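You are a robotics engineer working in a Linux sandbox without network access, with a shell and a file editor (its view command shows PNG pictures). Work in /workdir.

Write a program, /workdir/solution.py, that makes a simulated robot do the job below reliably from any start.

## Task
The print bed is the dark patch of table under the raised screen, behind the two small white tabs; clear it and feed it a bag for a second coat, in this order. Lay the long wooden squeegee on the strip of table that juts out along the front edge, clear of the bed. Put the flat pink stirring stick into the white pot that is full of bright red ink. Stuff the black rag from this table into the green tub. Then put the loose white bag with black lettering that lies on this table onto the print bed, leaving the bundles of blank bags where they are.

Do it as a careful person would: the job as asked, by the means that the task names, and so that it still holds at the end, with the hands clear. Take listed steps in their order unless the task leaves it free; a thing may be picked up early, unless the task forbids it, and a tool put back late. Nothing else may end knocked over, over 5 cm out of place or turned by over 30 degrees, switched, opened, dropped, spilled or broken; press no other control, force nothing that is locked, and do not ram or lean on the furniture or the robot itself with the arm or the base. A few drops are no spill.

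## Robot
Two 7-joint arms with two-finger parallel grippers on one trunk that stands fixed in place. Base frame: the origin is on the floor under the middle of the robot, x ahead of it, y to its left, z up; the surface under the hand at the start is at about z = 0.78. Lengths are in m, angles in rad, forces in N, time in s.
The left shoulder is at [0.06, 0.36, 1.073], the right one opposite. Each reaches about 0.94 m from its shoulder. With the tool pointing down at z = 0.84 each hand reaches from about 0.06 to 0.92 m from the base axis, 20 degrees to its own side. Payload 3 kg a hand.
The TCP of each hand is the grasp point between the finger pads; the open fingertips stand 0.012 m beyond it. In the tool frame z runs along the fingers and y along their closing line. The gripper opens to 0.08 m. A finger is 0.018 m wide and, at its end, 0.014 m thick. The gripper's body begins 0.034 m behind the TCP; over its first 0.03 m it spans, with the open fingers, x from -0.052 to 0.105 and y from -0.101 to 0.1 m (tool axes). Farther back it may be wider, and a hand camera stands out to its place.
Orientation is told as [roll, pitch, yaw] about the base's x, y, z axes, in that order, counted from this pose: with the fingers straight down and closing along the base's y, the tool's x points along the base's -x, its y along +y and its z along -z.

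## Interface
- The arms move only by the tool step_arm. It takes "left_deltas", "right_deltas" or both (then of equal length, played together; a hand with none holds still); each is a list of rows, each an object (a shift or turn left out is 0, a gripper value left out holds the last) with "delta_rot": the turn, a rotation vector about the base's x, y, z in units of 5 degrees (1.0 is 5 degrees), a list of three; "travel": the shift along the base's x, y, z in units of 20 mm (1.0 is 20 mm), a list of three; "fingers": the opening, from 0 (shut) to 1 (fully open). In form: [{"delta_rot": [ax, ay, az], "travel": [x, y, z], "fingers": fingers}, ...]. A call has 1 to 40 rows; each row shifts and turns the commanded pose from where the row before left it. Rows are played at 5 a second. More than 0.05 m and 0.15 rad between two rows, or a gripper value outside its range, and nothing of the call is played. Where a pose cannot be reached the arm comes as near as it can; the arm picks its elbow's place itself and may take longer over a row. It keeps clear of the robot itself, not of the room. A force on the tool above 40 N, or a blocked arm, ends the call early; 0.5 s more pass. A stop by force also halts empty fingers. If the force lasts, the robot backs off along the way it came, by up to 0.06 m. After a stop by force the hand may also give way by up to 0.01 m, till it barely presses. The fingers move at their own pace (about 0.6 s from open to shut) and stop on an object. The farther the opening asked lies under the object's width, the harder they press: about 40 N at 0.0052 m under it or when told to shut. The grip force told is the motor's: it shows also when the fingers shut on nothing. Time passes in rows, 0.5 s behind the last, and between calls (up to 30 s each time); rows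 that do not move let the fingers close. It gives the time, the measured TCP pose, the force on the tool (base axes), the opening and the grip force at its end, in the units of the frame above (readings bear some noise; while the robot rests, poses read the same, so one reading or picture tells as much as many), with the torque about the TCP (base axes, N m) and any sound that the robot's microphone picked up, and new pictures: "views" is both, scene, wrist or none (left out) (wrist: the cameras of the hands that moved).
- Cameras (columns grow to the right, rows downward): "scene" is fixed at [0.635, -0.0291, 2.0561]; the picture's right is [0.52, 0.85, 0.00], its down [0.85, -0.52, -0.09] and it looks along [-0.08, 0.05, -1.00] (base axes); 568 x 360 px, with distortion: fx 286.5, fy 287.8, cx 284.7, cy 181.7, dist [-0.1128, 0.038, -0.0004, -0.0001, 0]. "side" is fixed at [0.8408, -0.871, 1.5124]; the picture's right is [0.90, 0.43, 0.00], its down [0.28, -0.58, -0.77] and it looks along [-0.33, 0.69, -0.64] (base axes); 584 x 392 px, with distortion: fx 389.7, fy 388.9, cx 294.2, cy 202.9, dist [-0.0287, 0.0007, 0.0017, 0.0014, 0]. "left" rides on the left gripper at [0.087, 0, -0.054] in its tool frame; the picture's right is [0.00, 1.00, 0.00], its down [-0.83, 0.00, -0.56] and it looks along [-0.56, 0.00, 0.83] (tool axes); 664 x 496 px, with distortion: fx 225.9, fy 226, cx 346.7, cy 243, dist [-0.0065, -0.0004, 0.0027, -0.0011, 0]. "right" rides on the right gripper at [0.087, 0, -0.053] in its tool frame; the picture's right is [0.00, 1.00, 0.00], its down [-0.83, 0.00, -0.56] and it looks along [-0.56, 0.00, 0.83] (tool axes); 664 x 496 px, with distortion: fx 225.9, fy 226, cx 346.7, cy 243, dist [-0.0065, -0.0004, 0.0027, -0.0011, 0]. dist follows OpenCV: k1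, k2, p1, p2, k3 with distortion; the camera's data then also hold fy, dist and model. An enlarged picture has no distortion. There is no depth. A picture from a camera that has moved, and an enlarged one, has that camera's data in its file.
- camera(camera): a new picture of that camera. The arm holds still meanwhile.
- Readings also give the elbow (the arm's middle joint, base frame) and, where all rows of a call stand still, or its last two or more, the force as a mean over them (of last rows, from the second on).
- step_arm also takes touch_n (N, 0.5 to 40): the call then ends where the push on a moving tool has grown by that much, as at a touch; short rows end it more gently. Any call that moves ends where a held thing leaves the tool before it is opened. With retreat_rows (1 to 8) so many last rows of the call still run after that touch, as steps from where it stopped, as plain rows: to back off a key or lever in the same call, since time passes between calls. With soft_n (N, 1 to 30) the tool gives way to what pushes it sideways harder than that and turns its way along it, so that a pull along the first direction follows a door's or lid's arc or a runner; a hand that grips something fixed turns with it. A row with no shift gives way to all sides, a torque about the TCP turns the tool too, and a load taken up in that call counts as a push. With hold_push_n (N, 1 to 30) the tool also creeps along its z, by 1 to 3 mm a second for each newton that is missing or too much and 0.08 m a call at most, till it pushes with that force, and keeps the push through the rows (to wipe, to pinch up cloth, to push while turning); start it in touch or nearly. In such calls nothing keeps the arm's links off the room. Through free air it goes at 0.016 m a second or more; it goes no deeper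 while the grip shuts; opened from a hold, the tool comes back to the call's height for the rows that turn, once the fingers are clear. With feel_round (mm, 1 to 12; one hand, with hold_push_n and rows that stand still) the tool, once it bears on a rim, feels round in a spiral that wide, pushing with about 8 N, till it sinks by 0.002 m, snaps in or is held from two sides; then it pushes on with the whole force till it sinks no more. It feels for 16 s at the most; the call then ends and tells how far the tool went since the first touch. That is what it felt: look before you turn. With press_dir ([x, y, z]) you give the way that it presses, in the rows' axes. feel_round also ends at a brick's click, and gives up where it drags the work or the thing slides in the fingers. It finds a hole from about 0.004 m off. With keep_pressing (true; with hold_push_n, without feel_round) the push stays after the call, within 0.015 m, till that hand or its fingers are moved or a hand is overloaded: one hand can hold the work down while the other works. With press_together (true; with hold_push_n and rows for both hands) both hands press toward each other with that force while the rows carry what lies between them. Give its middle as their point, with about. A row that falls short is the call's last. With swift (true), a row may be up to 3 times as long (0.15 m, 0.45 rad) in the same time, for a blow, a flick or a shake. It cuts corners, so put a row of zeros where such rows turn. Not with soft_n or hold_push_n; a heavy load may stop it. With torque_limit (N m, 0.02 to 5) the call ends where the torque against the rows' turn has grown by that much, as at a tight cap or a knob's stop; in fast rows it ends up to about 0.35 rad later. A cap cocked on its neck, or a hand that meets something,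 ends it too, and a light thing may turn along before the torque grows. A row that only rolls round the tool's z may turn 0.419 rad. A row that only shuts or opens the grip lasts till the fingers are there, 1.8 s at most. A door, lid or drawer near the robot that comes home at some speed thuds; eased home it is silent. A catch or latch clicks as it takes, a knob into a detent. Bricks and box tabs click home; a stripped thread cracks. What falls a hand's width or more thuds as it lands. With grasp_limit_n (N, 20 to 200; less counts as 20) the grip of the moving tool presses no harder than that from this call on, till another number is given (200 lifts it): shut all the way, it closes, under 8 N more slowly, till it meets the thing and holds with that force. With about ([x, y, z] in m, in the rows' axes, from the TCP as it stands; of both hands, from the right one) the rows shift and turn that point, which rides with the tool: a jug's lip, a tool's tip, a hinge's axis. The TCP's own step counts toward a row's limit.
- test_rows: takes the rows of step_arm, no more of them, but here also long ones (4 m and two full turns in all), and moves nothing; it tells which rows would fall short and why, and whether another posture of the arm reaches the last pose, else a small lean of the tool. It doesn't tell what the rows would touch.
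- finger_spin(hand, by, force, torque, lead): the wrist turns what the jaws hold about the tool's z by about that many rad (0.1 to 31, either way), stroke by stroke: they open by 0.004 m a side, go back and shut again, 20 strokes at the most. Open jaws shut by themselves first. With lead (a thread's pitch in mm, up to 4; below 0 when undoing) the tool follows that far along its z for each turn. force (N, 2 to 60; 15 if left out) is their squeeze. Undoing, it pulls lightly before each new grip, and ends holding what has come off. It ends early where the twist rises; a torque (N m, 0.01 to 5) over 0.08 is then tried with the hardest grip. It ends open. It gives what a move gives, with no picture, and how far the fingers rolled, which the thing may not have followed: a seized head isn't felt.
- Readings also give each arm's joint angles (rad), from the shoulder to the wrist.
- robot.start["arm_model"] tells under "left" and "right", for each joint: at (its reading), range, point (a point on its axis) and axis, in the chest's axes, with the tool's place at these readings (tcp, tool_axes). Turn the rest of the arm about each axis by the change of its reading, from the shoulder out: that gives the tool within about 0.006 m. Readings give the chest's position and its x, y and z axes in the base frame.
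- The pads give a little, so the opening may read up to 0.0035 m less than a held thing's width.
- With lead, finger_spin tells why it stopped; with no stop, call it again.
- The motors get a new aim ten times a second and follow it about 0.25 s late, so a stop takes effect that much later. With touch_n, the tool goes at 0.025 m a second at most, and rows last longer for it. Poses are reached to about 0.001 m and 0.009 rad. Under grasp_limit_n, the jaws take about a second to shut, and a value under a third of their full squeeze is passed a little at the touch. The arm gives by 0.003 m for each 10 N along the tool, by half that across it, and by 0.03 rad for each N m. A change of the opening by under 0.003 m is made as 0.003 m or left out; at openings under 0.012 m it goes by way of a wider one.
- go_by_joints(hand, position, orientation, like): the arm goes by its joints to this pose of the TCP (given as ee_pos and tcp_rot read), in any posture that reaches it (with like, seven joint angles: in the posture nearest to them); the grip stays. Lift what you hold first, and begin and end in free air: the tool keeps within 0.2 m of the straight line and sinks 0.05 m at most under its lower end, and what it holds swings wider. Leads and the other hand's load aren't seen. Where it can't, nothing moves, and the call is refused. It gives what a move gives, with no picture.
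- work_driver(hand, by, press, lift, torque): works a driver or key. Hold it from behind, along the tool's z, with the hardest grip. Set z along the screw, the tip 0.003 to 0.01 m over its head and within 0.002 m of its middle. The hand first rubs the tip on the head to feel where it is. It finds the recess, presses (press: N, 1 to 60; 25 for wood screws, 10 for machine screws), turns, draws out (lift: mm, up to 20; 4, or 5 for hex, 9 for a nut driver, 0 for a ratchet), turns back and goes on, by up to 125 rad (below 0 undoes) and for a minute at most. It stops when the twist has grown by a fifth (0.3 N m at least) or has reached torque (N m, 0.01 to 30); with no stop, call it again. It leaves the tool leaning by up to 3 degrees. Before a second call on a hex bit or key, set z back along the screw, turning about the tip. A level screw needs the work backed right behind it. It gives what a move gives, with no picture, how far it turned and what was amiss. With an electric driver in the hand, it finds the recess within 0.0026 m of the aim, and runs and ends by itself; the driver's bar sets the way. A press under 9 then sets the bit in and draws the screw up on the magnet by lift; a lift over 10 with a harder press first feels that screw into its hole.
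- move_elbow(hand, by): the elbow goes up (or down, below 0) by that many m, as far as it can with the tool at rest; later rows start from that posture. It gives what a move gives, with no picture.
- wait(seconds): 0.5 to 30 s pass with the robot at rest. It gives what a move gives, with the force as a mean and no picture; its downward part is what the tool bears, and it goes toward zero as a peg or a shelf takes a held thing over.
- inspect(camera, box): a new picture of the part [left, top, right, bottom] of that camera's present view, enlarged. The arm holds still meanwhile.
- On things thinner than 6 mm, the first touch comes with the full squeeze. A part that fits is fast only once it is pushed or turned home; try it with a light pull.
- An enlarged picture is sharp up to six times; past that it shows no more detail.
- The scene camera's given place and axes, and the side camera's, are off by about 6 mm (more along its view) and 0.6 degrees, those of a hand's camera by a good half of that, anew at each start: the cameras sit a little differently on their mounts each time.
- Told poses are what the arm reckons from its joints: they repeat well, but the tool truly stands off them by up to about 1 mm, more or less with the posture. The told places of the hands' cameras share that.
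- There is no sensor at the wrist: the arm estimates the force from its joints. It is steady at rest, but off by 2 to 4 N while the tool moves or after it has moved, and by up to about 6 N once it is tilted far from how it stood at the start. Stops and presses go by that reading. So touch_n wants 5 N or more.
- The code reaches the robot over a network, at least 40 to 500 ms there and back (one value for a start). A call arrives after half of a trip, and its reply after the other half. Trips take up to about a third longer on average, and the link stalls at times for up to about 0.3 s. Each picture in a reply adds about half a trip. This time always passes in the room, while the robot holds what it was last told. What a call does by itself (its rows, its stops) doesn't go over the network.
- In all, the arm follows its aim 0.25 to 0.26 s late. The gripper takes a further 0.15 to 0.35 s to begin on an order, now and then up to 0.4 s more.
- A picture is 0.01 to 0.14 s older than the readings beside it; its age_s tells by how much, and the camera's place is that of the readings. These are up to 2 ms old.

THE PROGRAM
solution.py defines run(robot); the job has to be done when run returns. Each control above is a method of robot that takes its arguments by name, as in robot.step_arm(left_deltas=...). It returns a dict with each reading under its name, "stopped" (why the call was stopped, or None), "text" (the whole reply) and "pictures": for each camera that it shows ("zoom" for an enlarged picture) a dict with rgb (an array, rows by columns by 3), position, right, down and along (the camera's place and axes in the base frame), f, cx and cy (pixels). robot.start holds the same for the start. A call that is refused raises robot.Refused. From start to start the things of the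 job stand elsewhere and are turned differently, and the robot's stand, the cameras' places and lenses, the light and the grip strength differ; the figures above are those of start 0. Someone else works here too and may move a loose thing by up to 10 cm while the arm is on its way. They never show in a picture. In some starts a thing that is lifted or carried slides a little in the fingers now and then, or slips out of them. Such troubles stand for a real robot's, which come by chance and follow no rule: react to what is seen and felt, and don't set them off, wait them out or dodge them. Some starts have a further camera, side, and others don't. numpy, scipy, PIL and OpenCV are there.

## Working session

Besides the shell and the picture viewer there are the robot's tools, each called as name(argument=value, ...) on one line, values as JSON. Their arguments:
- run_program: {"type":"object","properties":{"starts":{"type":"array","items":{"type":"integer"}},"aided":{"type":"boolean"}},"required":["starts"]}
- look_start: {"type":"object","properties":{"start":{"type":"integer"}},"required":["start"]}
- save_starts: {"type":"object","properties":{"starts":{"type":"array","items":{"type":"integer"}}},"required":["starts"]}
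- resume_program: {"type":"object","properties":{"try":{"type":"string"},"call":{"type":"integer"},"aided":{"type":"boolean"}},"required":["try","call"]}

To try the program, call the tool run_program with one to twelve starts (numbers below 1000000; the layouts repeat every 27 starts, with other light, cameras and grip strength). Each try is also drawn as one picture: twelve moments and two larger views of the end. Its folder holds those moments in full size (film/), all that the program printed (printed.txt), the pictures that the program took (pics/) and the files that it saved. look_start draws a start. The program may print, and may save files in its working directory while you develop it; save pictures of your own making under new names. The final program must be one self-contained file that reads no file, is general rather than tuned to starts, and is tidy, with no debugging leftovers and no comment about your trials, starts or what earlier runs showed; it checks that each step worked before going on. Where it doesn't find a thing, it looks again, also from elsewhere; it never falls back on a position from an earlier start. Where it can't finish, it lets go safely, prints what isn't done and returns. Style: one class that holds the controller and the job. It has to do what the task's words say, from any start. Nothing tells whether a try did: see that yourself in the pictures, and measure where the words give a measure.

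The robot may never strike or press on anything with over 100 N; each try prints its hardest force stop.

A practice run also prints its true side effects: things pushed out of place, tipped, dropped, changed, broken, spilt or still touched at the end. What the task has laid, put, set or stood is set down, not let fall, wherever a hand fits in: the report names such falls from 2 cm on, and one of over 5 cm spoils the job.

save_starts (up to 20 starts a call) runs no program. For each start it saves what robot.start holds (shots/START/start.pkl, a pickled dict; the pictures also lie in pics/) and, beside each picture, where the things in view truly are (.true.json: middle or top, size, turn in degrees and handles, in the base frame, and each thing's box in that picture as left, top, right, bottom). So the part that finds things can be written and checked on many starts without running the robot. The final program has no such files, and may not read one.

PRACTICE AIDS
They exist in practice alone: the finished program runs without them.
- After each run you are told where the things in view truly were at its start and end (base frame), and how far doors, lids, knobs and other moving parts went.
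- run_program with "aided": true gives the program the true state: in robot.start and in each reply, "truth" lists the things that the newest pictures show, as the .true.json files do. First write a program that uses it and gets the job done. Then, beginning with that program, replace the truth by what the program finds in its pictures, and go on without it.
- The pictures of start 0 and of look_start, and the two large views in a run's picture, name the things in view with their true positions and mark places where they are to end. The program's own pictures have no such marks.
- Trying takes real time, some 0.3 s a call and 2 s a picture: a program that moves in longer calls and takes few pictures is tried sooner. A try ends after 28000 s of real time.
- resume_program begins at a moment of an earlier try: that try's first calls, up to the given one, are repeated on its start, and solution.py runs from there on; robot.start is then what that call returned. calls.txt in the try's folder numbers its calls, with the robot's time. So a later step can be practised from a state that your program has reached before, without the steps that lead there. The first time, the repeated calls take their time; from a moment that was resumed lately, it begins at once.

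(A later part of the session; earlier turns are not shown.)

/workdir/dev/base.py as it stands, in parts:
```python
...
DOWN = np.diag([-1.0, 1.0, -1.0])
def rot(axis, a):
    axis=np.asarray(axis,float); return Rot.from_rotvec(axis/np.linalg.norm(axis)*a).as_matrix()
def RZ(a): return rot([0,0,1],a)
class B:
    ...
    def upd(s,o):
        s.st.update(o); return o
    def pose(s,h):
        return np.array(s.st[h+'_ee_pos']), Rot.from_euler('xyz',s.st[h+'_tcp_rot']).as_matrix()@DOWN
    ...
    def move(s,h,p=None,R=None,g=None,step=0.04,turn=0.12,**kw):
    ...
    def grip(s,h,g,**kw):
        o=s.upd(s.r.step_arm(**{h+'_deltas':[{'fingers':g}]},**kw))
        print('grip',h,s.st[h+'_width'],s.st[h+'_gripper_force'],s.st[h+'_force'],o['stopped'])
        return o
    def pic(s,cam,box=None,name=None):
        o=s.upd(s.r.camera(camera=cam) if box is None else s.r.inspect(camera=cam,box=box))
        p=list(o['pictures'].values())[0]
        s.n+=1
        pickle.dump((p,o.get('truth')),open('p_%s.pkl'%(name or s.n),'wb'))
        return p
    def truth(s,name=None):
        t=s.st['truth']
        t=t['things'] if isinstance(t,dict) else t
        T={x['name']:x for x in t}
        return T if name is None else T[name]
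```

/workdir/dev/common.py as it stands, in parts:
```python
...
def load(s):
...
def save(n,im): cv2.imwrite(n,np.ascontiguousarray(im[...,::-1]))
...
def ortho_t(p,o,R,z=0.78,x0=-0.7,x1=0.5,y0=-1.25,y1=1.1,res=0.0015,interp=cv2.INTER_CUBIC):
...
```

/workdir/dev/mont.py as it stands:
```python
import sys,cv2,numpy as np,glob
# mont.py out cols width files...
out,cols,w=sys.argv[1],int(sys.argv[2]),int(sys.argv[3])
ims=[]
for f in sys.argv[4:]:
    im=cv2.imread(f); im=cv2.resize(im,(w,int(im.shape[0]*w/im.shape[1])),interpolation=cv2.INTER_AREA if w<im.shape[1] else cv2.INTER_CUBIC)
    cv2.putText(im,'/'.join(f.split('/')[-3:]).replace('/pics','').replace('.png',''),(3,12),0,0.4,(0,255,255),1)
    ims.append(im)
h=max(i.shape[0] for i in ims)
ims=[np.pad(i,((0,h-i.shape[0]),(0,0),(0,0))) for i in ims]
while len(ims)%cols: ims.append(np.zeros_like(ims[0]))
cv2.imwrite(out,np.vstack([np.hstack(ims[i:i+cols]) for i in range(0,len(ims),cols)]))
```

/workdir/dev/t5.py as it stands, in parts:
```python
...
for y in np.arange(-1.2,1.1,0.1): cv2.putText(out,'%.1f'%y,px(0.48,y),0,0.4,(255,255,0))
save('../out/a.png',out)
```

run_program(starts=[11], aided=true)

```text
start 11: the program ran to its end; ended at 94 s after 45 calls; force stops 0; side effects: none; picture: runs/004_start11/film.png
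truly, at the start (base frame, m): long squeegee middle [0.614, -0.038, 0.79], turned -59.0 degrees; table front strip top [0.325, -0.545, 0.78], turned -90.0 degrees; pink ink stirrer middle [0.886, 0.039, 0.783], turned 138.0 degrees; red ink pot middle [0.432, -0.029, 0.828], turned 90.0 degrees; black rag middle [0.709, -0.282, 0.789], its own corners [[0.64, -0.334, 0.78], [0.773, -0.339, 0.78], [0.78, -0.218, 0.78], [0.628, -0.218, 0.784]], 72% lying open; green tub middle [0.423, -0.492, 0.835], turned 15.0 degrees; freshly printed carrier bag middle [0.713, 0.463, 0.812], its own corners [[0.742, 0.805, 0.819], [0.391, 0.38, 0.78], [0.681, 0.13, 0.78], [1.033, 0.545, 0.782]], 100% lying open; print bed top [0.742, -0.093, 0.78], turned -90.0 degrees; lid middle [0.727, -0.516, 1.008], turned 4.0 degrees; large thinner bottle middle [0.727, -0.516, 0.896], turned 4.0 degrees; green ink pot middle [0.625, -0.55, 0.828], turned -50.0 degrees; red tool tin middle [0.85, -0.503, 0.865], turned -85.0 degrees
truly, at the end (base frame, m): long squeegee middle [0.613, -0.039, 0.79], turned -59.0 degrees; pink ink stirrer middle [0.886, 0.039, 0.783], turned 138.0 degrees; red ink pot middle [0.432, -0.029, 0.828], turned 90.0 degrees; black rag middle [0.709, -0.282, 0.789], its own corners [[0.64, -0.334, 0.78], [0.773, -0.339, 0.78], [0.78, -0.218, 0.78], [0.628, -0.218, 0.784]], 72% lying open; green tub middle [0.423, -0.492, 0.835], turned 15.0 degrees; freshly printed carrier bag middle [0.713, 0.463, 0.812], its own corners [[0.742, 0.805, 0.819], [0.391, 0.38, 0.78], [0.681, 0.13, 0.78], [1.033, 0.545, 0.782]], 100% lying open; print bed top [0.742, -0.093, 0.78], turned -90.0 degrees; red tool tin middle [0.85, -0.503, 0.865], turned -85.0 degrees; large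 thinner bottle middle [0.727, -0.516, 0.896], turned 4.0 degrees; printing screen middle [1.096, -0.117, 1.122], turned to 100.0 degrees (shut 0.0, open 100.0); lid middle [0.727, -0.516, 1.008], turned 4.0 degrees; green ink pot middle [0.625, -0.55, 0.828], turned -50.0 degrees
truly, parts that move: printing screen turns from 0 (shut) to 100 (open) degrees: 100 at the start, 100 to 100 on the way, 100 at the end
09 rerr 0.003 F [2.7, -0.8, -0.1] w 0.0 t 50.6
move right [ 0.6989 -0.1497  0.9507] err 0.0013 rerr 0.010 F [2.0, 0.9, 1.2] w 0.0 t 53.3
grip right 0.0796 0.1 [2.9, 0.5, 0.1] None
move right [ 0.7796 -0.1301  0.9508] err 0.0009 rerr 0.006 F [2.2, 1.1, 0.8] w 0.0796 t 58.5
move right [ 0.7801 -0.1296  0.8603] err 0.0005 rerr 0.008 F [3.3, 0.5, 0.6] w 0.0796 t 62.1
STOP stopped in row 24 (right hand): the force on the tool changed by as much as was asked; the commanded pose now lies on the row's line, as far along as the tool got
move right [ 0.7801 -0.1303  0.7925] err 0.0125 rerr 0.003 F [1.9, -0.9, 1.8] w 0.0796 t 67.9
   LEAN 0 [ 0.7801 -0.1303  0.7925] [0.14, 0.28, -0.03] [-0.093, 1.145, 0.634, 1.173, -0.679, 1.026, -2.539]
move right [ 0.7804 -0.1307  0.8597] err 0.0009 rerr 0.006 F [3.1, -0.7, -0.4] w 0.0796 t 69.1
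move right [ 0.7803 -0.1296  0.8607] err 0.0009 rerr 0.005 F [1.5, 0.8, -0.4] w 0.0796 t 70.6
STOP stopped in row 24 (right hand): the force on the tool changed by as much as was asked; the commanded pose now lies on the row's line, as far along as the tool got
move right [ 0.7798 -0.1297  0.7949] err 0.0149 rerr 0.006 F [1.7, 0.6, 1.3] w 0.0796 t 76.3
   LEAN 20 [ 0.7798 -0.1297  0.7949] [-0.03, 0.4, 0.05] [-0.086, 0.986, 0.482, 1.489, -0.946, 0.553, -2.232]
move right [ 0.7791 -0.1303  0.86  ] err 0.0009 rerr 0.004 F [2.2, 1.3, 0.7] w 0.0796 t 77.5
move right [ 0.7807 -0.1296  0.8598] err 0.0008 rerr 0.003 F [1.6, 1.6, 0.5] w 0.0796 t 79.2
STOP stopped in row 23 (right hand): the force on the tool changed by as much as was asked; the commanded pose now lies on the row's line, as far along as the tool got
move right [ 0.7813 -0.1291  0.799 ] err 0.0191 rerr 0.004 F [0.1, 1.5, 0.9] w 0.0796 t 84.6
   LEAN 35 [ 0.7813 -0.1291  0.799 ] [-0.07, 0.26, -0.06] [0.07, 0.92, 0.223, 1.548, -1.321, 0.274, -1.759]
move right [ 0.7792 -0.1308  0.8598] err 0.0011 rerr 0.004 F [1.2, 2.4, 0.6] w 0.0796 t 86.5
move right [ 0.7803 -0.1298  0.8602] err 0.0004 rerr 0.008 F [0.5, 1.8, 0.2] w 0.0796 t 87.9
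STOP stopped in row 19 (right hand): the force on the tool changed by as much as was asked; the commanded pose now lies on the row's line, as far along as the tool got
move right [ 0.7805 -0.1293  0.8109] err 0.0309 rerr 0.002 F [0.6, 2.3, 2.2] w 0.0796 t 92.5
   LEAN 45 [ 0.7805 -0.1293  0.8109] [-0.15, 0.41, -0.09] [0.197, 0.885, 0.061, 1.527, -1.785, 0.204, -1.21]
move right [ 0.7803 -0.1305  0.8602] err 0.0006 rerr 0.003 F [0.4, 1.3, 1.1] w 0.0796 t 93.9
```

```bash
cd /workdir; grep OFF runs/004_start11/printed.txt; P=runs/004_start11/pics; python3 dev/mont.py out/a.png 2 664 $(ls $P/*.png | grep -v /000_)
```

```text
   OFF -0.045 tip z 0.7902
   OFF -0.035 tip z 0.7918
   OFF -0.02 tip z 0.7977
   OFF 0.0 tip z 0.7998999999999999
   OFF 0.02 tip z 0.8055
   OFF 0.035 tip z 0.8062
   OFF 0.045 tip z 0.8063
```

View /workdir/out/a.png

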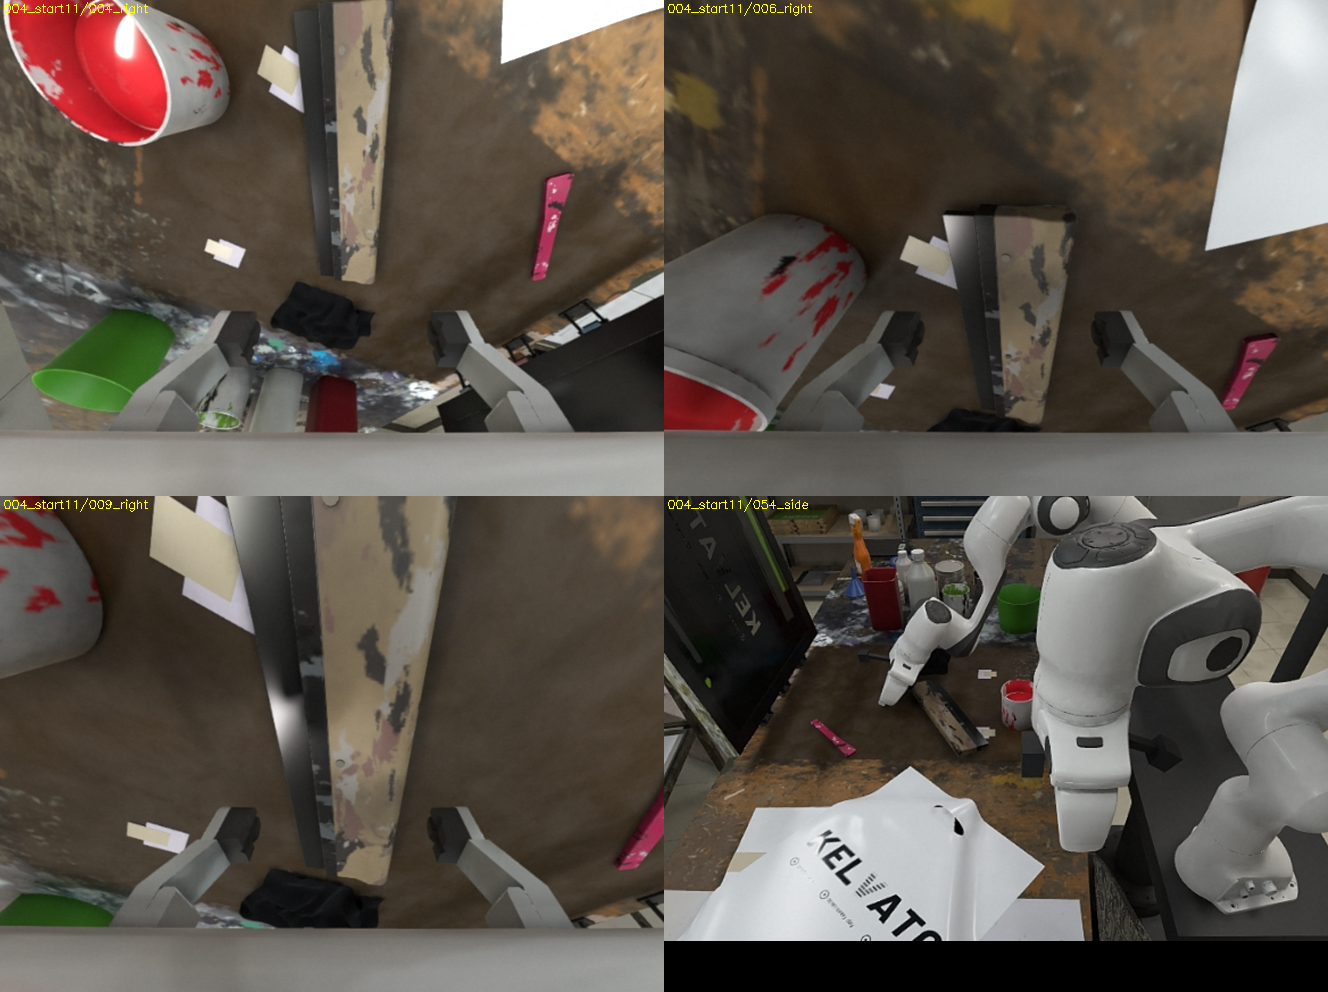

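```bash
cd /workdir
cat > dev/e3.py <<'EOF'
def show(b,name,cam='scene'):
    b.pic(cam); x=b.truth().get(name); print('   TRUTH',{k:v for k,v in x.items() if k not in('box','size','corners')} if x else None)
def run(robot):
    b=B(robot)
    T=b.truth()
    sq=T['long squeegee']; c=np.array(sq['centre']); yaw=np.radians(sq['yaw'])
    b.move('left',[0.4,0.5,1.15],DOWN)
    u=np.array([np.cos(yaw),np.sin(yaw),0]); n=np.array([-u[1],u[0],0])
    R=RZ(yaw)@DOWN
    h='right'
    if sq['tilt']>45:
        R=rot(u,-np.radians(3))@R
        p=c+0.008*n; p[2]=0.95
        b.move(h,p,R); p[2]=0.83; b.move(h,p,R); p[2]=0.79
        b.move(h,p,R,step=0.002,touch_n=5)
        b.pic(h)
        b.grip(h,0.0)
        b.pic(h)
        p=b.pose(h)[0]; p[2]=0.95
        b.move(h,p,R,step=0.02)
        show(b,'long squeegee',h)
        R=RZ(-np.pi/2-yaw)@R
        b.move(h,[0.45,-0.26,0.95],R)
        b.move(h,[0.31,-0.26,0.95],R)
        show(b,'long squeegee',h)
        b.move(h,[0.31,-0.26,0.82],R)
        b.move(h,[0.31,-0.26,0.79],R,step=0.002,touch_n=5)
        b.grip(h,1.0)
        b.move(h,[0.31,-0.26,0.95],R)
        show(b,'long squeegee',h)
    else:
        p=c.copy(); p[2]=0.95
        b.move(h,p,R); p[2]=0.848; b.move(h,p,R)
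        b.pic(h)
        b.grip(h,0.0)
        p[2]=1.02; b.move(h,p,R); print(b.upd(robot.wait(seconds=1))['right_force'])
        show(b,'long squeegee',h)
        R=RZ(-np.pi/2)@DOWN
        p=np.array([0.29,-0.68,1.02]); b.move(h,[0.33,-0.3,1.02],R); b.move(h,p,R)
        show(b,'long squeegee',h)
        Q=rot([0,1,0],np.radians(35))
        foot=np.array([0.27,-0.68,0.78])
        R=Q@R
        p=foot+Q@[0,0,0.068]
        b.move(h,p+[0,0,0.1],R)
        b.move(h,p+[0,0,0.02],R)
        b.move(h,p-[0,0,0.01],R,step=0.002,touch_n=5)
        show(b,'long squeegee',h)
        for g in (0.45,0.6,0.75,0.9,1.0):
            b.grip(h,g); print('   ',b.truth().get('long squeegee'))
        show(b,'long squeegee',h)
        p=b.pose(h)[0]
        for k in range(5):
            p=p+[0.008,0,-0.004 if k<3 else 0]
            b.move(h,p,R,step=0.004); x=b.truth().get('long squeegee'); print('   ',x['centre'],x['tilt'])
        show(b,'long squeegee',h)
        b.move(h,p-0.05*R[:,2],R,step=0.01)
        b.move(h,p+[0,0,0.25],RZ(-np.pi/2)@DOWN)
        show(b,'long squeegee',h)
        # stick
        st=T['pink ink stirrer']; c=np.array(st['centre']); yaw=np.radians(st['yaw']); u=np.array([np.cos(yaw),np.sin(yaw),0])
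        b.move(h,[0.45,-0.4,1.1],DOWN)
        b.move(h,[0.6,-0.25,1.05],RZ(1.6)@DOWN,g=0.65)
        R=RZ(yaw)@rot([0,1,0],-np.radians(30))@RZ(np.pi*0.999)@DOWN
        p=c-0.068*u; p[2]=0.9; b.move(h,p,R); b.pic(h)
        p[2]=0.81; b.move(h,p,R); p[2]=0.785; b.move(h,p,R,step=0.002,touch_n=5)
        p=b.pose(h)[0]+[0,0,0.001]; b.move(h,p,R)
        b.grip(h,0.0); p[2]=1.0; b.move(h,p,R,step=0.02)
        show(b,'pink ink stirrer',h)
        pot=np.array(T['red ink pot']['centre'])
        az=np.arctan2(pot[1]+0.36,pot[0]-0.06)
        R2=RZ(az-yaw)@rot([-u[1],u[0],0],np.radians(75))@R
        d=R2@R.T@u
        tip=pot.copy(); tip[2]=0.93
        b.move(h,tip-0.153*d-[0,0,0.0],R2)
        show(b,'pink ink stirrer',h); b.pic('side')
        tip=pot+0.018*np.r_[d[:2]/np.linalg.norm(d[:2]),0]; tip[2]=0.79
        b.move(h,tip-0.153*d-0.1*d,R2)
        b.move(h,tip-0.153*d+0.012*d,R2,step=0.004,touch_n=5)
        show(b,'pink ink stirrer',h)
        b.grip(h,0.6)
        b.move(h,b.pose(h)[0]-0.06*R2[:,2],R2)
        show(b,'pink ink stirrer',h)
        b.move(h,[0.55,-0.25,1.1],RZ(1.6)@DOWN)
        # rag
        c=np.array(T['black rag']['centre']); p=c.copy(); p[2]=0.9
        b.move(h,p,DOWN,g=1.0); p[2]=0.82; b.move(h,p,DOWN); p[2]=0.785
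        b.move(h,p,DOWN,step=0.002,touch_n=5); b.pic(h)
        b.grip(h,0.0); p[2]=1.05; b.move(h,p,DOWN,step=0.02)
        show(b,'black rag',h); b.pic('side')
        p=np.array(T['green tub']['centre']); p[2]=1.05; b.move(h,p,DOWN)
        p[2]=0.87; b.move(h,p,DOWN,step=0.01); show(b,'black rag',h)
        b.grip(h,0.7); p[2]=1.05; b.move(h,p,DOWN,step=0.02); show(b,'black rag',h)
        b.move(h,[0.3,-0.45,1.15],DOWN)
EOF
cat dev/base.py dev/e3.py > solution.py
```

```text
(no output)
```

run_program(starts=[11,0], aided=true)

```text
start 11: the program ran to its end; ended at 33 s after 17 calls; force stops 2, the hardest at 70 N; side effects: none; picture: runs/005_start11/film.png
truly, at the start (base frame, m): long squeegee middle [0.614, -0.038, 0.79], turned -59.0 degrees; table front strip top [0.325, -0.545, 0.78], turned -90.0 degrees; pink ink stirrer middle [0.886, 0.039, 0.783], turned 138.0 degrees; red ink pot middle [0.432, -0.029, 0.828], turned 90.0 degrees; black rag middle [0.709, -0.282, 0.789], its own corners [[0.64, -0.334, 0.78], [0.773, -0.339, 0.78], [0.78, -0.218, 0.78], [0.628, -0.218, 0.784]], 72% lying open; green tub middle [0.423, -0.492, 0.835], turned 15.0 degrees; freshly printed carrier bag middle [0.713, 0.463, 0.812], its own corners [[0.742, 0.805, 0.819], [0.391, 0.38, 0.78], [0.681, 0.13, 0.78], [1.033, 0.545, 0.782]], 100% lying open; print bed top [0.742, -0.093, 0.78], turned -90.0 degrees; lid middle [0.727, -0.516, 1.008], turned 4.0 degrees; large thinner bottle middle [0.727, -0.516, 0.896], turned 4.0 degrees; green ink pot middle [0.625, -0.55, 0.828], turned -50.0 degrees; red tool tin middle [0.85, -0.503, 0.865], turned -85.0 degrees
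truly, at the end (base frame, m): long squeegee middle [0.298, -0.262, 0.79], turned -90.0 degrees; table front strip top [0.325, -0.545, 0.78], turned -90.0 degrees; pink ink stirrer middle [0.886, 0.039, 0.783], turned 138.0 degrees; red ink pot middle [0.432, -0.029, 0.828], turned 90.0 degrees; black rag middle [0.709, -0.282, 0.789], its own corners [[0.64, -0.334, 0.78], [0.773, -0.339, 0.78], [0.78, -0.218, 0.78], [0.628, -0.218, 0.784]], 72% lying open; green tub middle [0.423, -0.492, 0.835], turned 15.0 degrees; freshly printed carrier bag middle [0.713, 0.463, 0.812], its own corners [[0.742, 0.805, 0.819], [0.391, 0.38, 0.78], [0.681, 0.13, 0.78], [1.033, 0.545, 0.782]], 100% lying open; print bed top [0.742, -0.093, 0.78], turned -90.0 degrees; green ink pot middle [0.625, -0.55, 0.828], turned -50.0 degrees
move left [0.3997 0.4999 1.1492] err 0.0009 rerr 0.005 F [-0.6, -0.6, -1.6] w 0.0799 t 3.0
move right [ 0.6213 -0.0328  0.9502] err 0.0012 rerr 0.005 F [2.9, 1.0, 0.3] w 0.0799 t 5.7
move right [ 0.621  -0.0351  0.8297] err 0.0013 rerr 0.005 F [1.9, 0.5, -0.2] w 0.0799 t 7.5
STOP stopped in row 16 (right hand): the force on the tool changed by as much as was asked; the commanded pose now lies on the row's line, as far along as the tool got
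move right [ 0.6209 -0.0335  0.8006] err 0.0106 rerr 0.005 F [3.1, 0.0, 0.3] w 0.0799 t 11.7
grip right 0.0612 25.1 [1.3, -1.3, 4.4] None
move right [ 0.6206 -0.0334  0.9483] err 0.0020 rerr 0.005 F [2.8, -1.2, -3.1] w 0.0612 t 17.1
   TRUTH {'name': 'long squeegee', 'centre': [0.611, -0.04, 0.936], 'yaw': -59.0, 'tilt': 83, 'foot_top_z': [0.918, 0.954]}
move right [ 0.4506 -0.2602  0.9494] err 0.0009 rerr 0.007 F [1.9, 2.0, -2.3] w 0.0612 t 20.1
move right [ 0.3107 -0.2596  0.9503] err 0.0009 rerr 0.004 F [2.5, -0.5, -2.9] w 0.0612 t 22.7
   TRUTH {'name': 'long squeegee', 'centre': [0.299, -0.261, 0.938], 'yaw': -90.0, 'tilt': 83, 'foot_top_z': [0.921, 0.955]}
move right [ 0.3097 -0.2607  0.8203] err 0.0008 rerr 0.002 F [1.9, -0.5, -2.1] w 0.0612 t 26.1
STOP stopped in row 11 (right hand): the force on the tool passed its limit at 41 N (the readings are from after the stop); the commanded pose is now the measured one
move right [ 0.3091 -0.2603  0.8028] err 0.0128 rerr 0.002 F [1.8, -1.1, -2.3] w 0.0612 t 29.2
grip right 0.0799 0.0 [2.1, 1.1, 1.2] stopped in row 1 (right hand): the force on the tool passed its limit at 70 N (the readings are from after the stop); the commanded pose is now the measured one
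move right [ 0.3094 -0.2601  0.9498] err 0.0006 rerr 0.003 F [2.4, -0.4, 0.0] w 0.0609 t 32.5
   TRUTH {'name': 'long squeegee', 'centre': [0.298, -0.262, 0.79], 'yaw': -90.0, 'tilt': 84, 'foot_top_z': [0.774, 0.806]}

start 0: the program ran to its end; ended at 120 s after 65 calls; force stops 0; side effects: none; picture: runs/005_start0/film.png
truly, at the start (base frame, m): long squeegee middle [0.552, -0.03, 0.822], turned -64.0 degrees; table front strip top [0.325, -0.545, 0.78], turned -90.0 degrees; pink ink stirrer middle [0.858, -0.181, 0.783], turned 2.0 degrees; red ink pot middle [0.319, -0.066, 0.828], turned -12.0 degrees; black rag middle [0.709, -0.282, 0.789], its own corners [[0.64, -0.334, 0.78], [0.773, -0.339, 0.78], [0.78, -0.218, 0.78], [0.628, -0.218, 0.784]], 72% lying open; green tub middle [0.449, -0.369, 0.835], turned -146.0 degrees; freshly printed carrier bag middle [0.713, 0.463, 0.812], its own corners [[0.742, 0.805, 0.819], [0.391, 0.38, 0.78], [0.681, 0.13, 0.78], [1.033, 0.545, 0.782]], 100% lying open; print bed top [0.742, -0.093, 0.78], turned -90.0 degrees; lid middle [0.727, -0.516, 1.008], turned 4.0 degrees
truly, at the end (base frame, m): long squeegee middle [0.29, -0.68, 0.79], turned -91.0 degrees; table front strip top [0.325, -0.545, 0.78], turned -90.0 degrees; pink ink stirrer middle [0.307, -0.08, 0.854], turned 51.0 degrees; red ink pot middle [0.319, -0.066, 0.828], turned -12.0 degrees; black rag middle [0.447, -0.369, 0.806], its own corners [[0.408, -0.412, 0.831], [0.452, -0.428, 0.817], [0.481, -0.315, 0.846], [0.427, -0.315, 0.82]], 36% lying open; green tub middle [0.449, -0.369, 0.835], turned -146.0 degrees; freshly printed carrier bag middle [0.713, 0.463, 0.812], its own corners [[0.742, 0.805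, 0.819], [0.391, 0.38, 0.78], [0.681, 0.13, 0.78], [1.033, 0.545, 0.782]], 100% lying open; print bed top [0.742, -0.093, 0.78], turned -90.0 degrees
truly, parts that move: right wing screw turns from 0 (shut) to 180 (open) degrees: -0 at the start, -0 to -0 on the way, -0 at the end; printing screen turns from 0 (shut) to 100 (open) degrees: 100 at the start, 100 to 100 on the way, 100 at the end
 1.09]}
move right [ 0.2875 -0.1013  1.0343] err 0.0004 rerr 0.005 F [3.9, 0.5, -0.2] w 0.0178 t 72.5
STOP stopped in row 26 (right hand): the force on the tool changed by as much as was asked; the commanded pose now lies on the row's line, as far along as the tool got
move right [ 0.3052 -0.0811  0.9378] err 0.0118 rerr 0.010 F [2.4, -1.8, 1.8] w 0.0178 t 78.6
   TRUTH {'name': 'pink ink stirrer', 'centre': [0.309, -0.077, 0.867], 'yaw': 47.0, 'tilt': 75, 'foot_top_z': [0.784, 0.95]}
grip right 0.0477 0.0 [2.4, -1.9, 1.8] None
move right [ 0.3327 -0.0497  0.9805] err 0.0007 rerr 0.006 F [2.9, -1.5, -1.4] w 0.0477 t 81.6
   TRUTH {'name': 'pink ink stirrer', 'centre': [0.307, -0.08, 0.854], 'yaw': 51.0, 'tilt': 53, 'foot_top_z': [0.784, 0.924]}
move right [ 0.5488 -0.249   1.1002] err 0.0016 rerr 0.010 F [2.0, -0.6, -0.4] w 0.0477 t 87.0
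move right [ 0.7093 -0.2823  0.8995] err 0.0007 rerr 0.011 F [0.3, -1.3, -0.2] w 0.0795 t 90.7
move right [ 0.7084 -0.2817  0.8201] err 0.0007 rerr 0.006 F [1.1, -2.0, -0.2] w 0.0795 t 92.0
STOP stopped in row 15 (right hand): the force on the tool changed by as much as was asked; the commanded pose now lies on the row's line, as far along as the tool got
move right [ 0.7089 -0.282   0.7945] err 0.0095 rerr 0.007 F [1.7, -0.9, 3.3] w 0.0795 t 95.8
grip right 0.003 12.9 [1.8, -0.7, 2.9] None
move right [ 0.7083 -0.2819  1.0496] err 0.0008 rerr 0.003 F [1.5, 1.1, -1.5] w 0.003 t 105.4
   TRUTH {'name': 'black rag', 'centre': [0.71, -0.287, 1.033], 'top_z': 1.06, 'own_corners': [[0.642, -0.311, 1.014], [0.735, -0.341, 0.999], [0.791, -0.266, 0.997], [0.682, -0.231, 0.995]], 'lies_open': 0.42}
move right [ 0.4487 -0.3688  1.0493] err 0.0008 rerr 0.004 F [1.9, 0.1, -0.8] w 0.003 t 108.7
move right [ 0.4495 -0.3688  0.8698] err 0.0006 rerr 0.006 F [1.7, -1.1, 4.1] w 0.003 t 113.2
   TRUTH {'name': 'black rag', 'centre': [0.446, -0.372, 0.866], 'top_z': 0.899, 'own_corners': [[0.387, -0.406, 0.894], [0.452, -0.434, 0.884], [0.503, -0.315, 0.899], [0.426, -0.315, 0.847]], 'lies_open': 0.38}
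grip right 0.0559 0.0 [1.7, -1.1, 4.1] None
move right [ 0.4482 -0.3689  1.0499] err 0.0008 rerr 0.007 F [2.0, -2.1, -1.0] w 0.0559 t 118.0
   TRUTH {'name': 'black rag', 'centre': [0.447, -0.369, 0.806], 'top_z': 0.846, 'own_corners': [[0.408, -0.412, 0.831], [0.452, -0.428, 0.817], [0.481, -0.315, 0.846], [0.427, -0.315, 0.82]], 'lies_open': 0.36}
move right [ 0.3006 -0.4494  1.1492] err 0.0012 rerr 0.007 F [2.2, -1.6, -0.4] w 0.0559 t 120.2
```

```bash
cd /workdir; head -52 runs/005_start0/printed.txt | sed -e "s/'name': //; s/'size': [^]]*\], //; s/'foot_top_z'/ft/; s/the commanded pose now.*//" | cut -c1-150; cat runs/005_start0/calls.txt | tail -3;  P=runs/005_start0/pics; ls $P | grep png | tr '\n' ' '
```

```text
move left [0.3994 0.5    1.1498] err 0.0006 rerr 0.003 F [-0.6, -0.8, 1.2] w 0.0799 t 2.7
move right [ 0.5516 -0.0305  0.9502] err 0.0007 rerr 0.004 F [2.4, -0.7, 0.4] w 0.0799 t 5.5
move right [ 0.5524 -0.0295  0.848 ] err 0.0006 rerr 0.004 F [1.3, -2.0, -0.1] w 0.0799 t 6.9
grip right 0.0241 39.7 [1.7, -1.8, 0.8] None
move right [ 0.5511 -0.0305  1.0194] err 0.0012 rerr 0.007 F [0.9, -1.5, -4.6] w 0.0241 t 10.7
[1.1, -1.1, -3.8]
   TRUTH {'long squeegee', 'centre': [0.551, -0.031, 0.993], 'yaw': -64.0, 'tilt': 0, ft: [0.951, 1.034]}
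move right [ 0.3299 -0.3001  1.0203] err 0.0003 rerr 0.007 F [2.6, -0.5, -2.3] w 0.0241 t 15.7
move right [ 0.2899 -0.6802  1.0205] err 0.0005 rerr 0.008 F [0.9, 0.0, -3.4] w 0.0241 t 18.5
   TRUTH {'long squeegee', 'centre': [0.29, -0.68, 0.994], 'yaw': -90.0, 'tilt': 1, ft: [0.952, 1.037]}
move right [ 0.3099 -0.6796  0.9358] err 0.0010 rerr 0.011 F [3.0, -2.6, -3.4] w 0.0241 t 21.0
move right [ 0.3082 -0.6802  0.8556] err 0.0008 rerr 0.003 F [2.3, -1.0, -2.0] w 0.0241 t 22.4
STOP stopped in row 12 (right hand): the force on the tool changed by as much as was asked; 
move right [ 0.3094 -0.6805  0.8373] err 0.0116 rerr 0.003 F [2.4, -0.6, -2.3] w 0.0241 t 25.6
   TRUTH {'long squeegee', 'centre': [0.294, -0.68, 0.816], 'yaw': -90.0, 'tilt': 35, ft: [0.775, 0.856]}
grip right 0.0363 0.6 [3.6, 0.2, -0.8] None
    {'long squeegee', 'centre': [0.296, -0.681, 0.813], 'yaw': -90.0, 'tilt': 40, ft: [0.774, 0.852]}
grip right 0.0485 0.5 [3.3, 0.5, -1.2] None
    {'long squeegee', 'centre': [0.299, -0.681, 0.811], 'yaw': -90.0, 'tilt': 45, ft: [0.774, 0.849]}
grip right 0.0603 0.2 [3.2, 0.4, -1.3] None
    {'long squeegee', 'centre': [0.301, -0.681, 0.809], 'yaw': -90.0, 'tilt': 50, ft: [0.773, 0.844]}
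grip right 0.0725 0.6 [3.1, 0.6, -1.5] None
    {'long squeegee', 'centre': [0.302, -0.681, 0.806], 'yaw': -90.0, 'tilt': 55, ft: [0.773, 0.84]}
grip right 0.0795 1.1 [4.3, -1.0, -0.5] None
    {'long squeegee', 'centre': [0.295, -0.681, 0.8], 'yaw': -90.0, 'tilt': 65, ft: [0.772, 0.828]}
   TRUTH {'long squeegee', 'centre': [0.29, -0.68, 0.79], 'yaw': -91.0, 'tilt': 84, ft: [0.774, 0.806]}
move right [ 0.3179 -0.6802  0.8332] err 0.0008 rerr 0.008 F [2.0, -0.4, 0.0] w 0.0795 t 34.5
    [0.29, -0.68, 0.79] 84
move right [ 0.3258 -0.6802  0.8278] err 0.0006 rerr 0.008 F [1.2, -2.5, -0.9] w 0.0795 t 35.9
    [0.29, -0.68, 0.79] 84
move right [ 0.3331 -0.6803  0.825 ] err 0.0008 rerr 0.007 F [1.9, -0.9, -2.4] w 0.0795 t 37.4
    [0.29, -0.68, 0.79] 84
move right [ 0.3421 -0.6805  0.8243] err 0.0005 rerr 0.007 F [0.7, -0.7, 1.1] w 0.0795 t 38.7
    [0.29, -0.68, 0.79] 84
move right [ 0.3492 -0.6802  0.8242] err 0.0005 rerr 0.006 F [0.2, -1.0, -0.6] w 0.0795 t 39.9
    [0.29, -0.68, 0.79] 84
   TRUTH {'long squeegee', 'centre': [0.29, -0.68, 0.79], 'yaw': -91.0, 'tilt': 84, ft: [0.774, 0.806]}
move right [ 0.3791 -0.6803  0.8659] err 0.0009 rerr 0.008 F [2.3, -1.5, -2.8] w 0.0795 t 42.4
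move right [ 0.3492 -0.6802  1.0744] err 0.0005 rerr 0.007 F [2.1, -0.8, 1.7] w 0.0795 t 44.4
   TRUTH {'long squeegee', 'centre': [0.29, -0.68, 0.79], 'yaw': -91.0, 'tilt': 84, ft: [0.774, 0.806]}
move right [ 0.4507 -0.3999  1.1   ] err 0.0007 rerr 0.008 F [1.6, -3.0, -1.1] w 0.0795 t 48.5
move right [ 0.6004 -0.2508  1.0491] err 0.0013 rerr 0.011 F [0.4, -0.5, 2.4] w 0.0514 t 52.0
move right [ 0.789  -0.1834  0.9006] err 0.0012 rerr 0.005 F [-0.6, -0.5, 0.5] w 0.0514 t 55.6
move right [ 0.7898 -0.1835  0.8105] err 0.0006 rerr 0.009 F [2.1, 0.1, 2.9] w 0.0514 t 57.4
STOP stopped in row 10 (right hand): the force on the tool changed by as much as was asked; 
move right [ 0.7899 -0.1828  0.7954] err 0.0104 rerr 0.003 F [1.3, -1.1, 1.9] w 0.0514 t 60.2
move right [ 0.79   -0.1832  0.7964] err 0.0004 rerr 0.003 F [1.9, -0.1, 1.7] w 0.0514 t 61.2
grip right 0.0178 39.7 [1.9, -0.1, 1.7] None
move right [ 0.7907 -0.1834  0.9996] err 0.0011 rerr 0.007 F [2.6, -1.4, 2.1] w 0.0178 t 66.3
   TRUTH {'pink ink stirrer', 'centre': [0.86, -0.182, 0.986], 'yaw': 1.0, 'tilt': 1, ft: [0.982, 0.99]}
move right [ 0.2921 -0.0969  1.078 ] err 0.0014 rerr 0.007 F [2.6, -1.0, -1.2] w 0.0178 t 70.2
   TRUTH {'pink ink stirrer', 'centre': [0.296, -0.092, 1.007], 'yaw': 48.0, 'tilt': 75, ft: [0.924, 1.09]}
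63 118.0 s step_arm
64 118.2 s camera
65 120.2 s step_arm
000_left.png 000_right.png 000_scene.png 000_side.png 005_right.png 010_right.png 014_right.png 019_right.png 027_right.png 034_right.png 038_right.png 043_right.png 051_right.png 054_right.png 055_side.png 059_right.png 062_right.png 069_right.png 073_right.png 074_side.png 078_right.png 082_right.png 
```

```bash
cd /workdir; P=runs/005_start0/pics; python3 dev/mont.py out/a.png 3 500 $P/005_right.png $P/019_right.png $P/051_right.png $P/054_right.png $P/055_side.png $P/062_right.png $P/073_right.png $P/078_right.png $P/082_right.png
```

```text
(no output)
```

View /workdir/out/a.png

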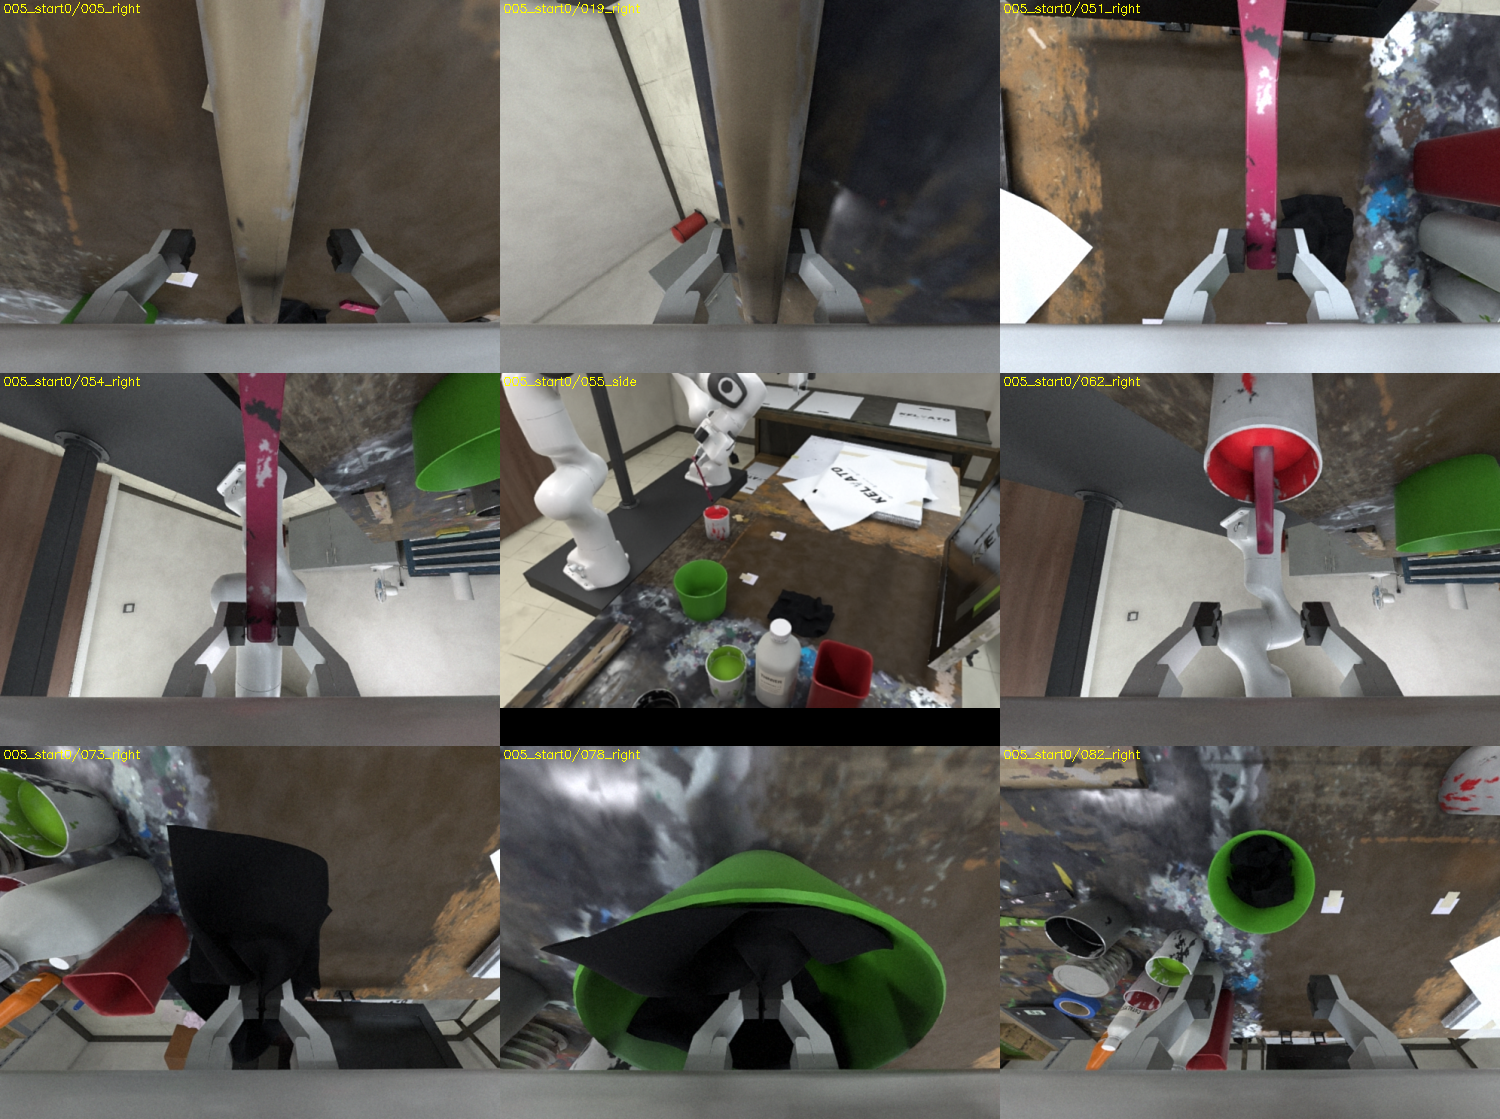

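```bash
cd /workdir/dev; cat >> common.py <<'EOF'
def ray(p,u,v):
    pts=np.array([[[u,v]]],float)
    K=np.array([[p['f'],0,p['cx']],[0,p.get('fy',p['f']),p['cy']],[0,0,1]])
    x,y=cv2.undistortPoints(pts,K,np.asarray(p.get('dist',np.zeros(5)),float))[0,0]
    return np.asarray(p['along'])+x*np.asarray(p['right'])+y*np.asarray(p['down'])
def tri(obs):
    A=np.zeros((3,3));b=np.zeros(3)
    for p,u,v in obs:
        r=ray(p,u,v);r/=np.linalg.norm(r);M=np.eye(3)-np.outer(r,r);A+=M;b+=M@p['position']
    return np.linalg.solve(A,b)
def pk(run,n): return pickle.load(open(f'/workdir/runs/{run}/p_{n}.pkl','rb'))[0]
def pic(path):
    p=json.load(open(path.replace('.png','.json')))
    p={k:(np.array(v) if isinstance(v,list) else v) for k,v in p.items()}
    p['rgb']=cv2.imread(path)[...,::-1].copy(); return p
EOF
cat > t7.py <<'EOF'
from common import *
a=pk('003_start0','bag1');b=pk('003_start0','bag2');k=664/760
o=np.array([0.742,-0.093,0])
for n,A,B in [('apex',(305,184),(1153-760,928-567)),('hole end',(382,198),(1187-760,972-567)),('hole other',(334,243),(1116-760,974-567)),('c2',(253,275),(981-760,906-567)),('c1',(430,17),(1319-760,917-567))]:
    print(n,np.round(tri([(a,A[0]*k,A[1]*k),(b,B[0]*k,B[1]*k)])-o,3))
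im,ok=ortho_t(a,o[:2],np.eye(2),z=0.82,x0=-0.4,x1=0.1,y0=0.15,y1=0.75,res=0.001)
for x in np.arange(-0.35,0.1,0.05): cv2.putText(im,'%.2f'%x,(0,int((0.1-x)/0.001)),0,0.4,(255,0,0))
for y in np.arange(0.2,0.75,0.05): cv2.putText(im,'%.2f'%y,(int((0.75-y)/0.001),12),0,0.4,(255,0,0))
save('../out/a.png',im)
EOF
python3 t7.py
```

```text
apex [-0.206  0.341  0.804]
hole end [-0.19   0.426  0.805]
hole other [-0.137  0.365  0.815]
c2 [-0.062  0.223  0.775]
c1 [-0.347  0.474  0.774]
```

View /workdir/out/a.png

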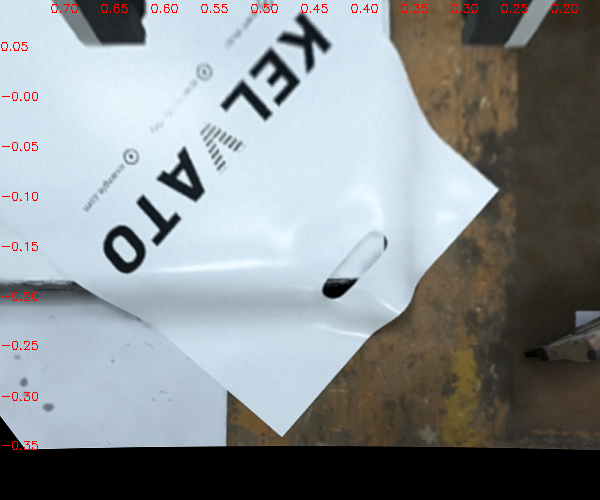

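```bash
cd /workdir
cat > dev/e4.py <<'EOF'
BAG='freshly printed carrier bag'
o=np.array([0.742,-0.093,0])
def show(b,cam='scene'):
    b.pic(cam); x=b.truth().get(BAG); print('   BAG',np.round(np.array(x['centre'])-o,3),np.round(np.array(x['own_corners'])-o,3).tolist(),x['top_z'],x['lies_open'])
def run(robot):
    b=B(robot); h='left'
    yaw=np.radians(50.4); u=np.array([np.cos(yaw),np.sin(yaw),0])
    p=o+[-0.206,0.345,0.92]+0.010*u
    R=RZ(yaw)@DOWN
    b.move(h,p,R,g=0.7); b.pic(h)
    p[2]=0.83; b.move(h,p,R); p[2]=0.79
    b.move(h,p,R,step=0.003,touch_n=5); b.pic(h)
    b.grip(h,0.0); b.pic(h)
    p[2]=0.86; b.move(h,p,R,step=0.01); show(b,h); b.pic('side')
    L=0.40
    rear=p+L*u
    for a in (60,70,80,86):
        y=np.radians(a); u=np.array([np.cos(y),np.sin(y),0])
        b.move(h,rear-L*u,RZ(y)@DOWN,step=0.02)
    show(b)
    p=b.pose(h)[0]
    q=p-0.2*u; q[2]=0.84
    b.move(h,q,step=0.02); show(b)
    q=q-0.12*u; q[2]=0.82
    b.move(h,q,step=0.02); show(b); b.pic('side')
    q[2]=0.80; b.move(h,q,step=0.01); b.grip(h,0.6); q[2]=1.0; b.move(h,q); b.move(h,[0.35,0.5,1.15],DOWN); show(b)
    h='right'
    C=np.array(b.truth(BAG)['own_corners']); m=(C[1]+C[2])/2; u=(C[0]+C[3])/2-m; u[2]=0; u/=np.linalg.norm(u); yaw=np.arctan2(u[1],u[0])
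    R=RZ(yaw)@DOWN; p=m+0.02*u; p[2]=0.9
    b.move(h,p,R,g=1.0); b.pic(h); p[2]=0.82; b.move(h,p,R); p[2]=0.785
    b.move(h,p,R,step=0.003,touch_n=5)
    b.grip(h,0.0); b.pic(h)
    p[2]=0.82; b.move(h,p,R,step=0.01); show(b,h)
    b.move(h,o+[0,-0.255,0.81],RZ(np.pi/2)@DOWN,step=0.02); show(b)
    b.move(h,o+[0,-0.255,0.797],step=0.01); b.grip(h,1.0)
    b.move(h,o+[0,-0.255,1.0]); show(b,h)
    b.move(h,[0.3,-0.45,1.15],DOWN); show(b)
EOF
cat dev/base.py dev/e4.py > solution.py
```

```text
(no output)
```

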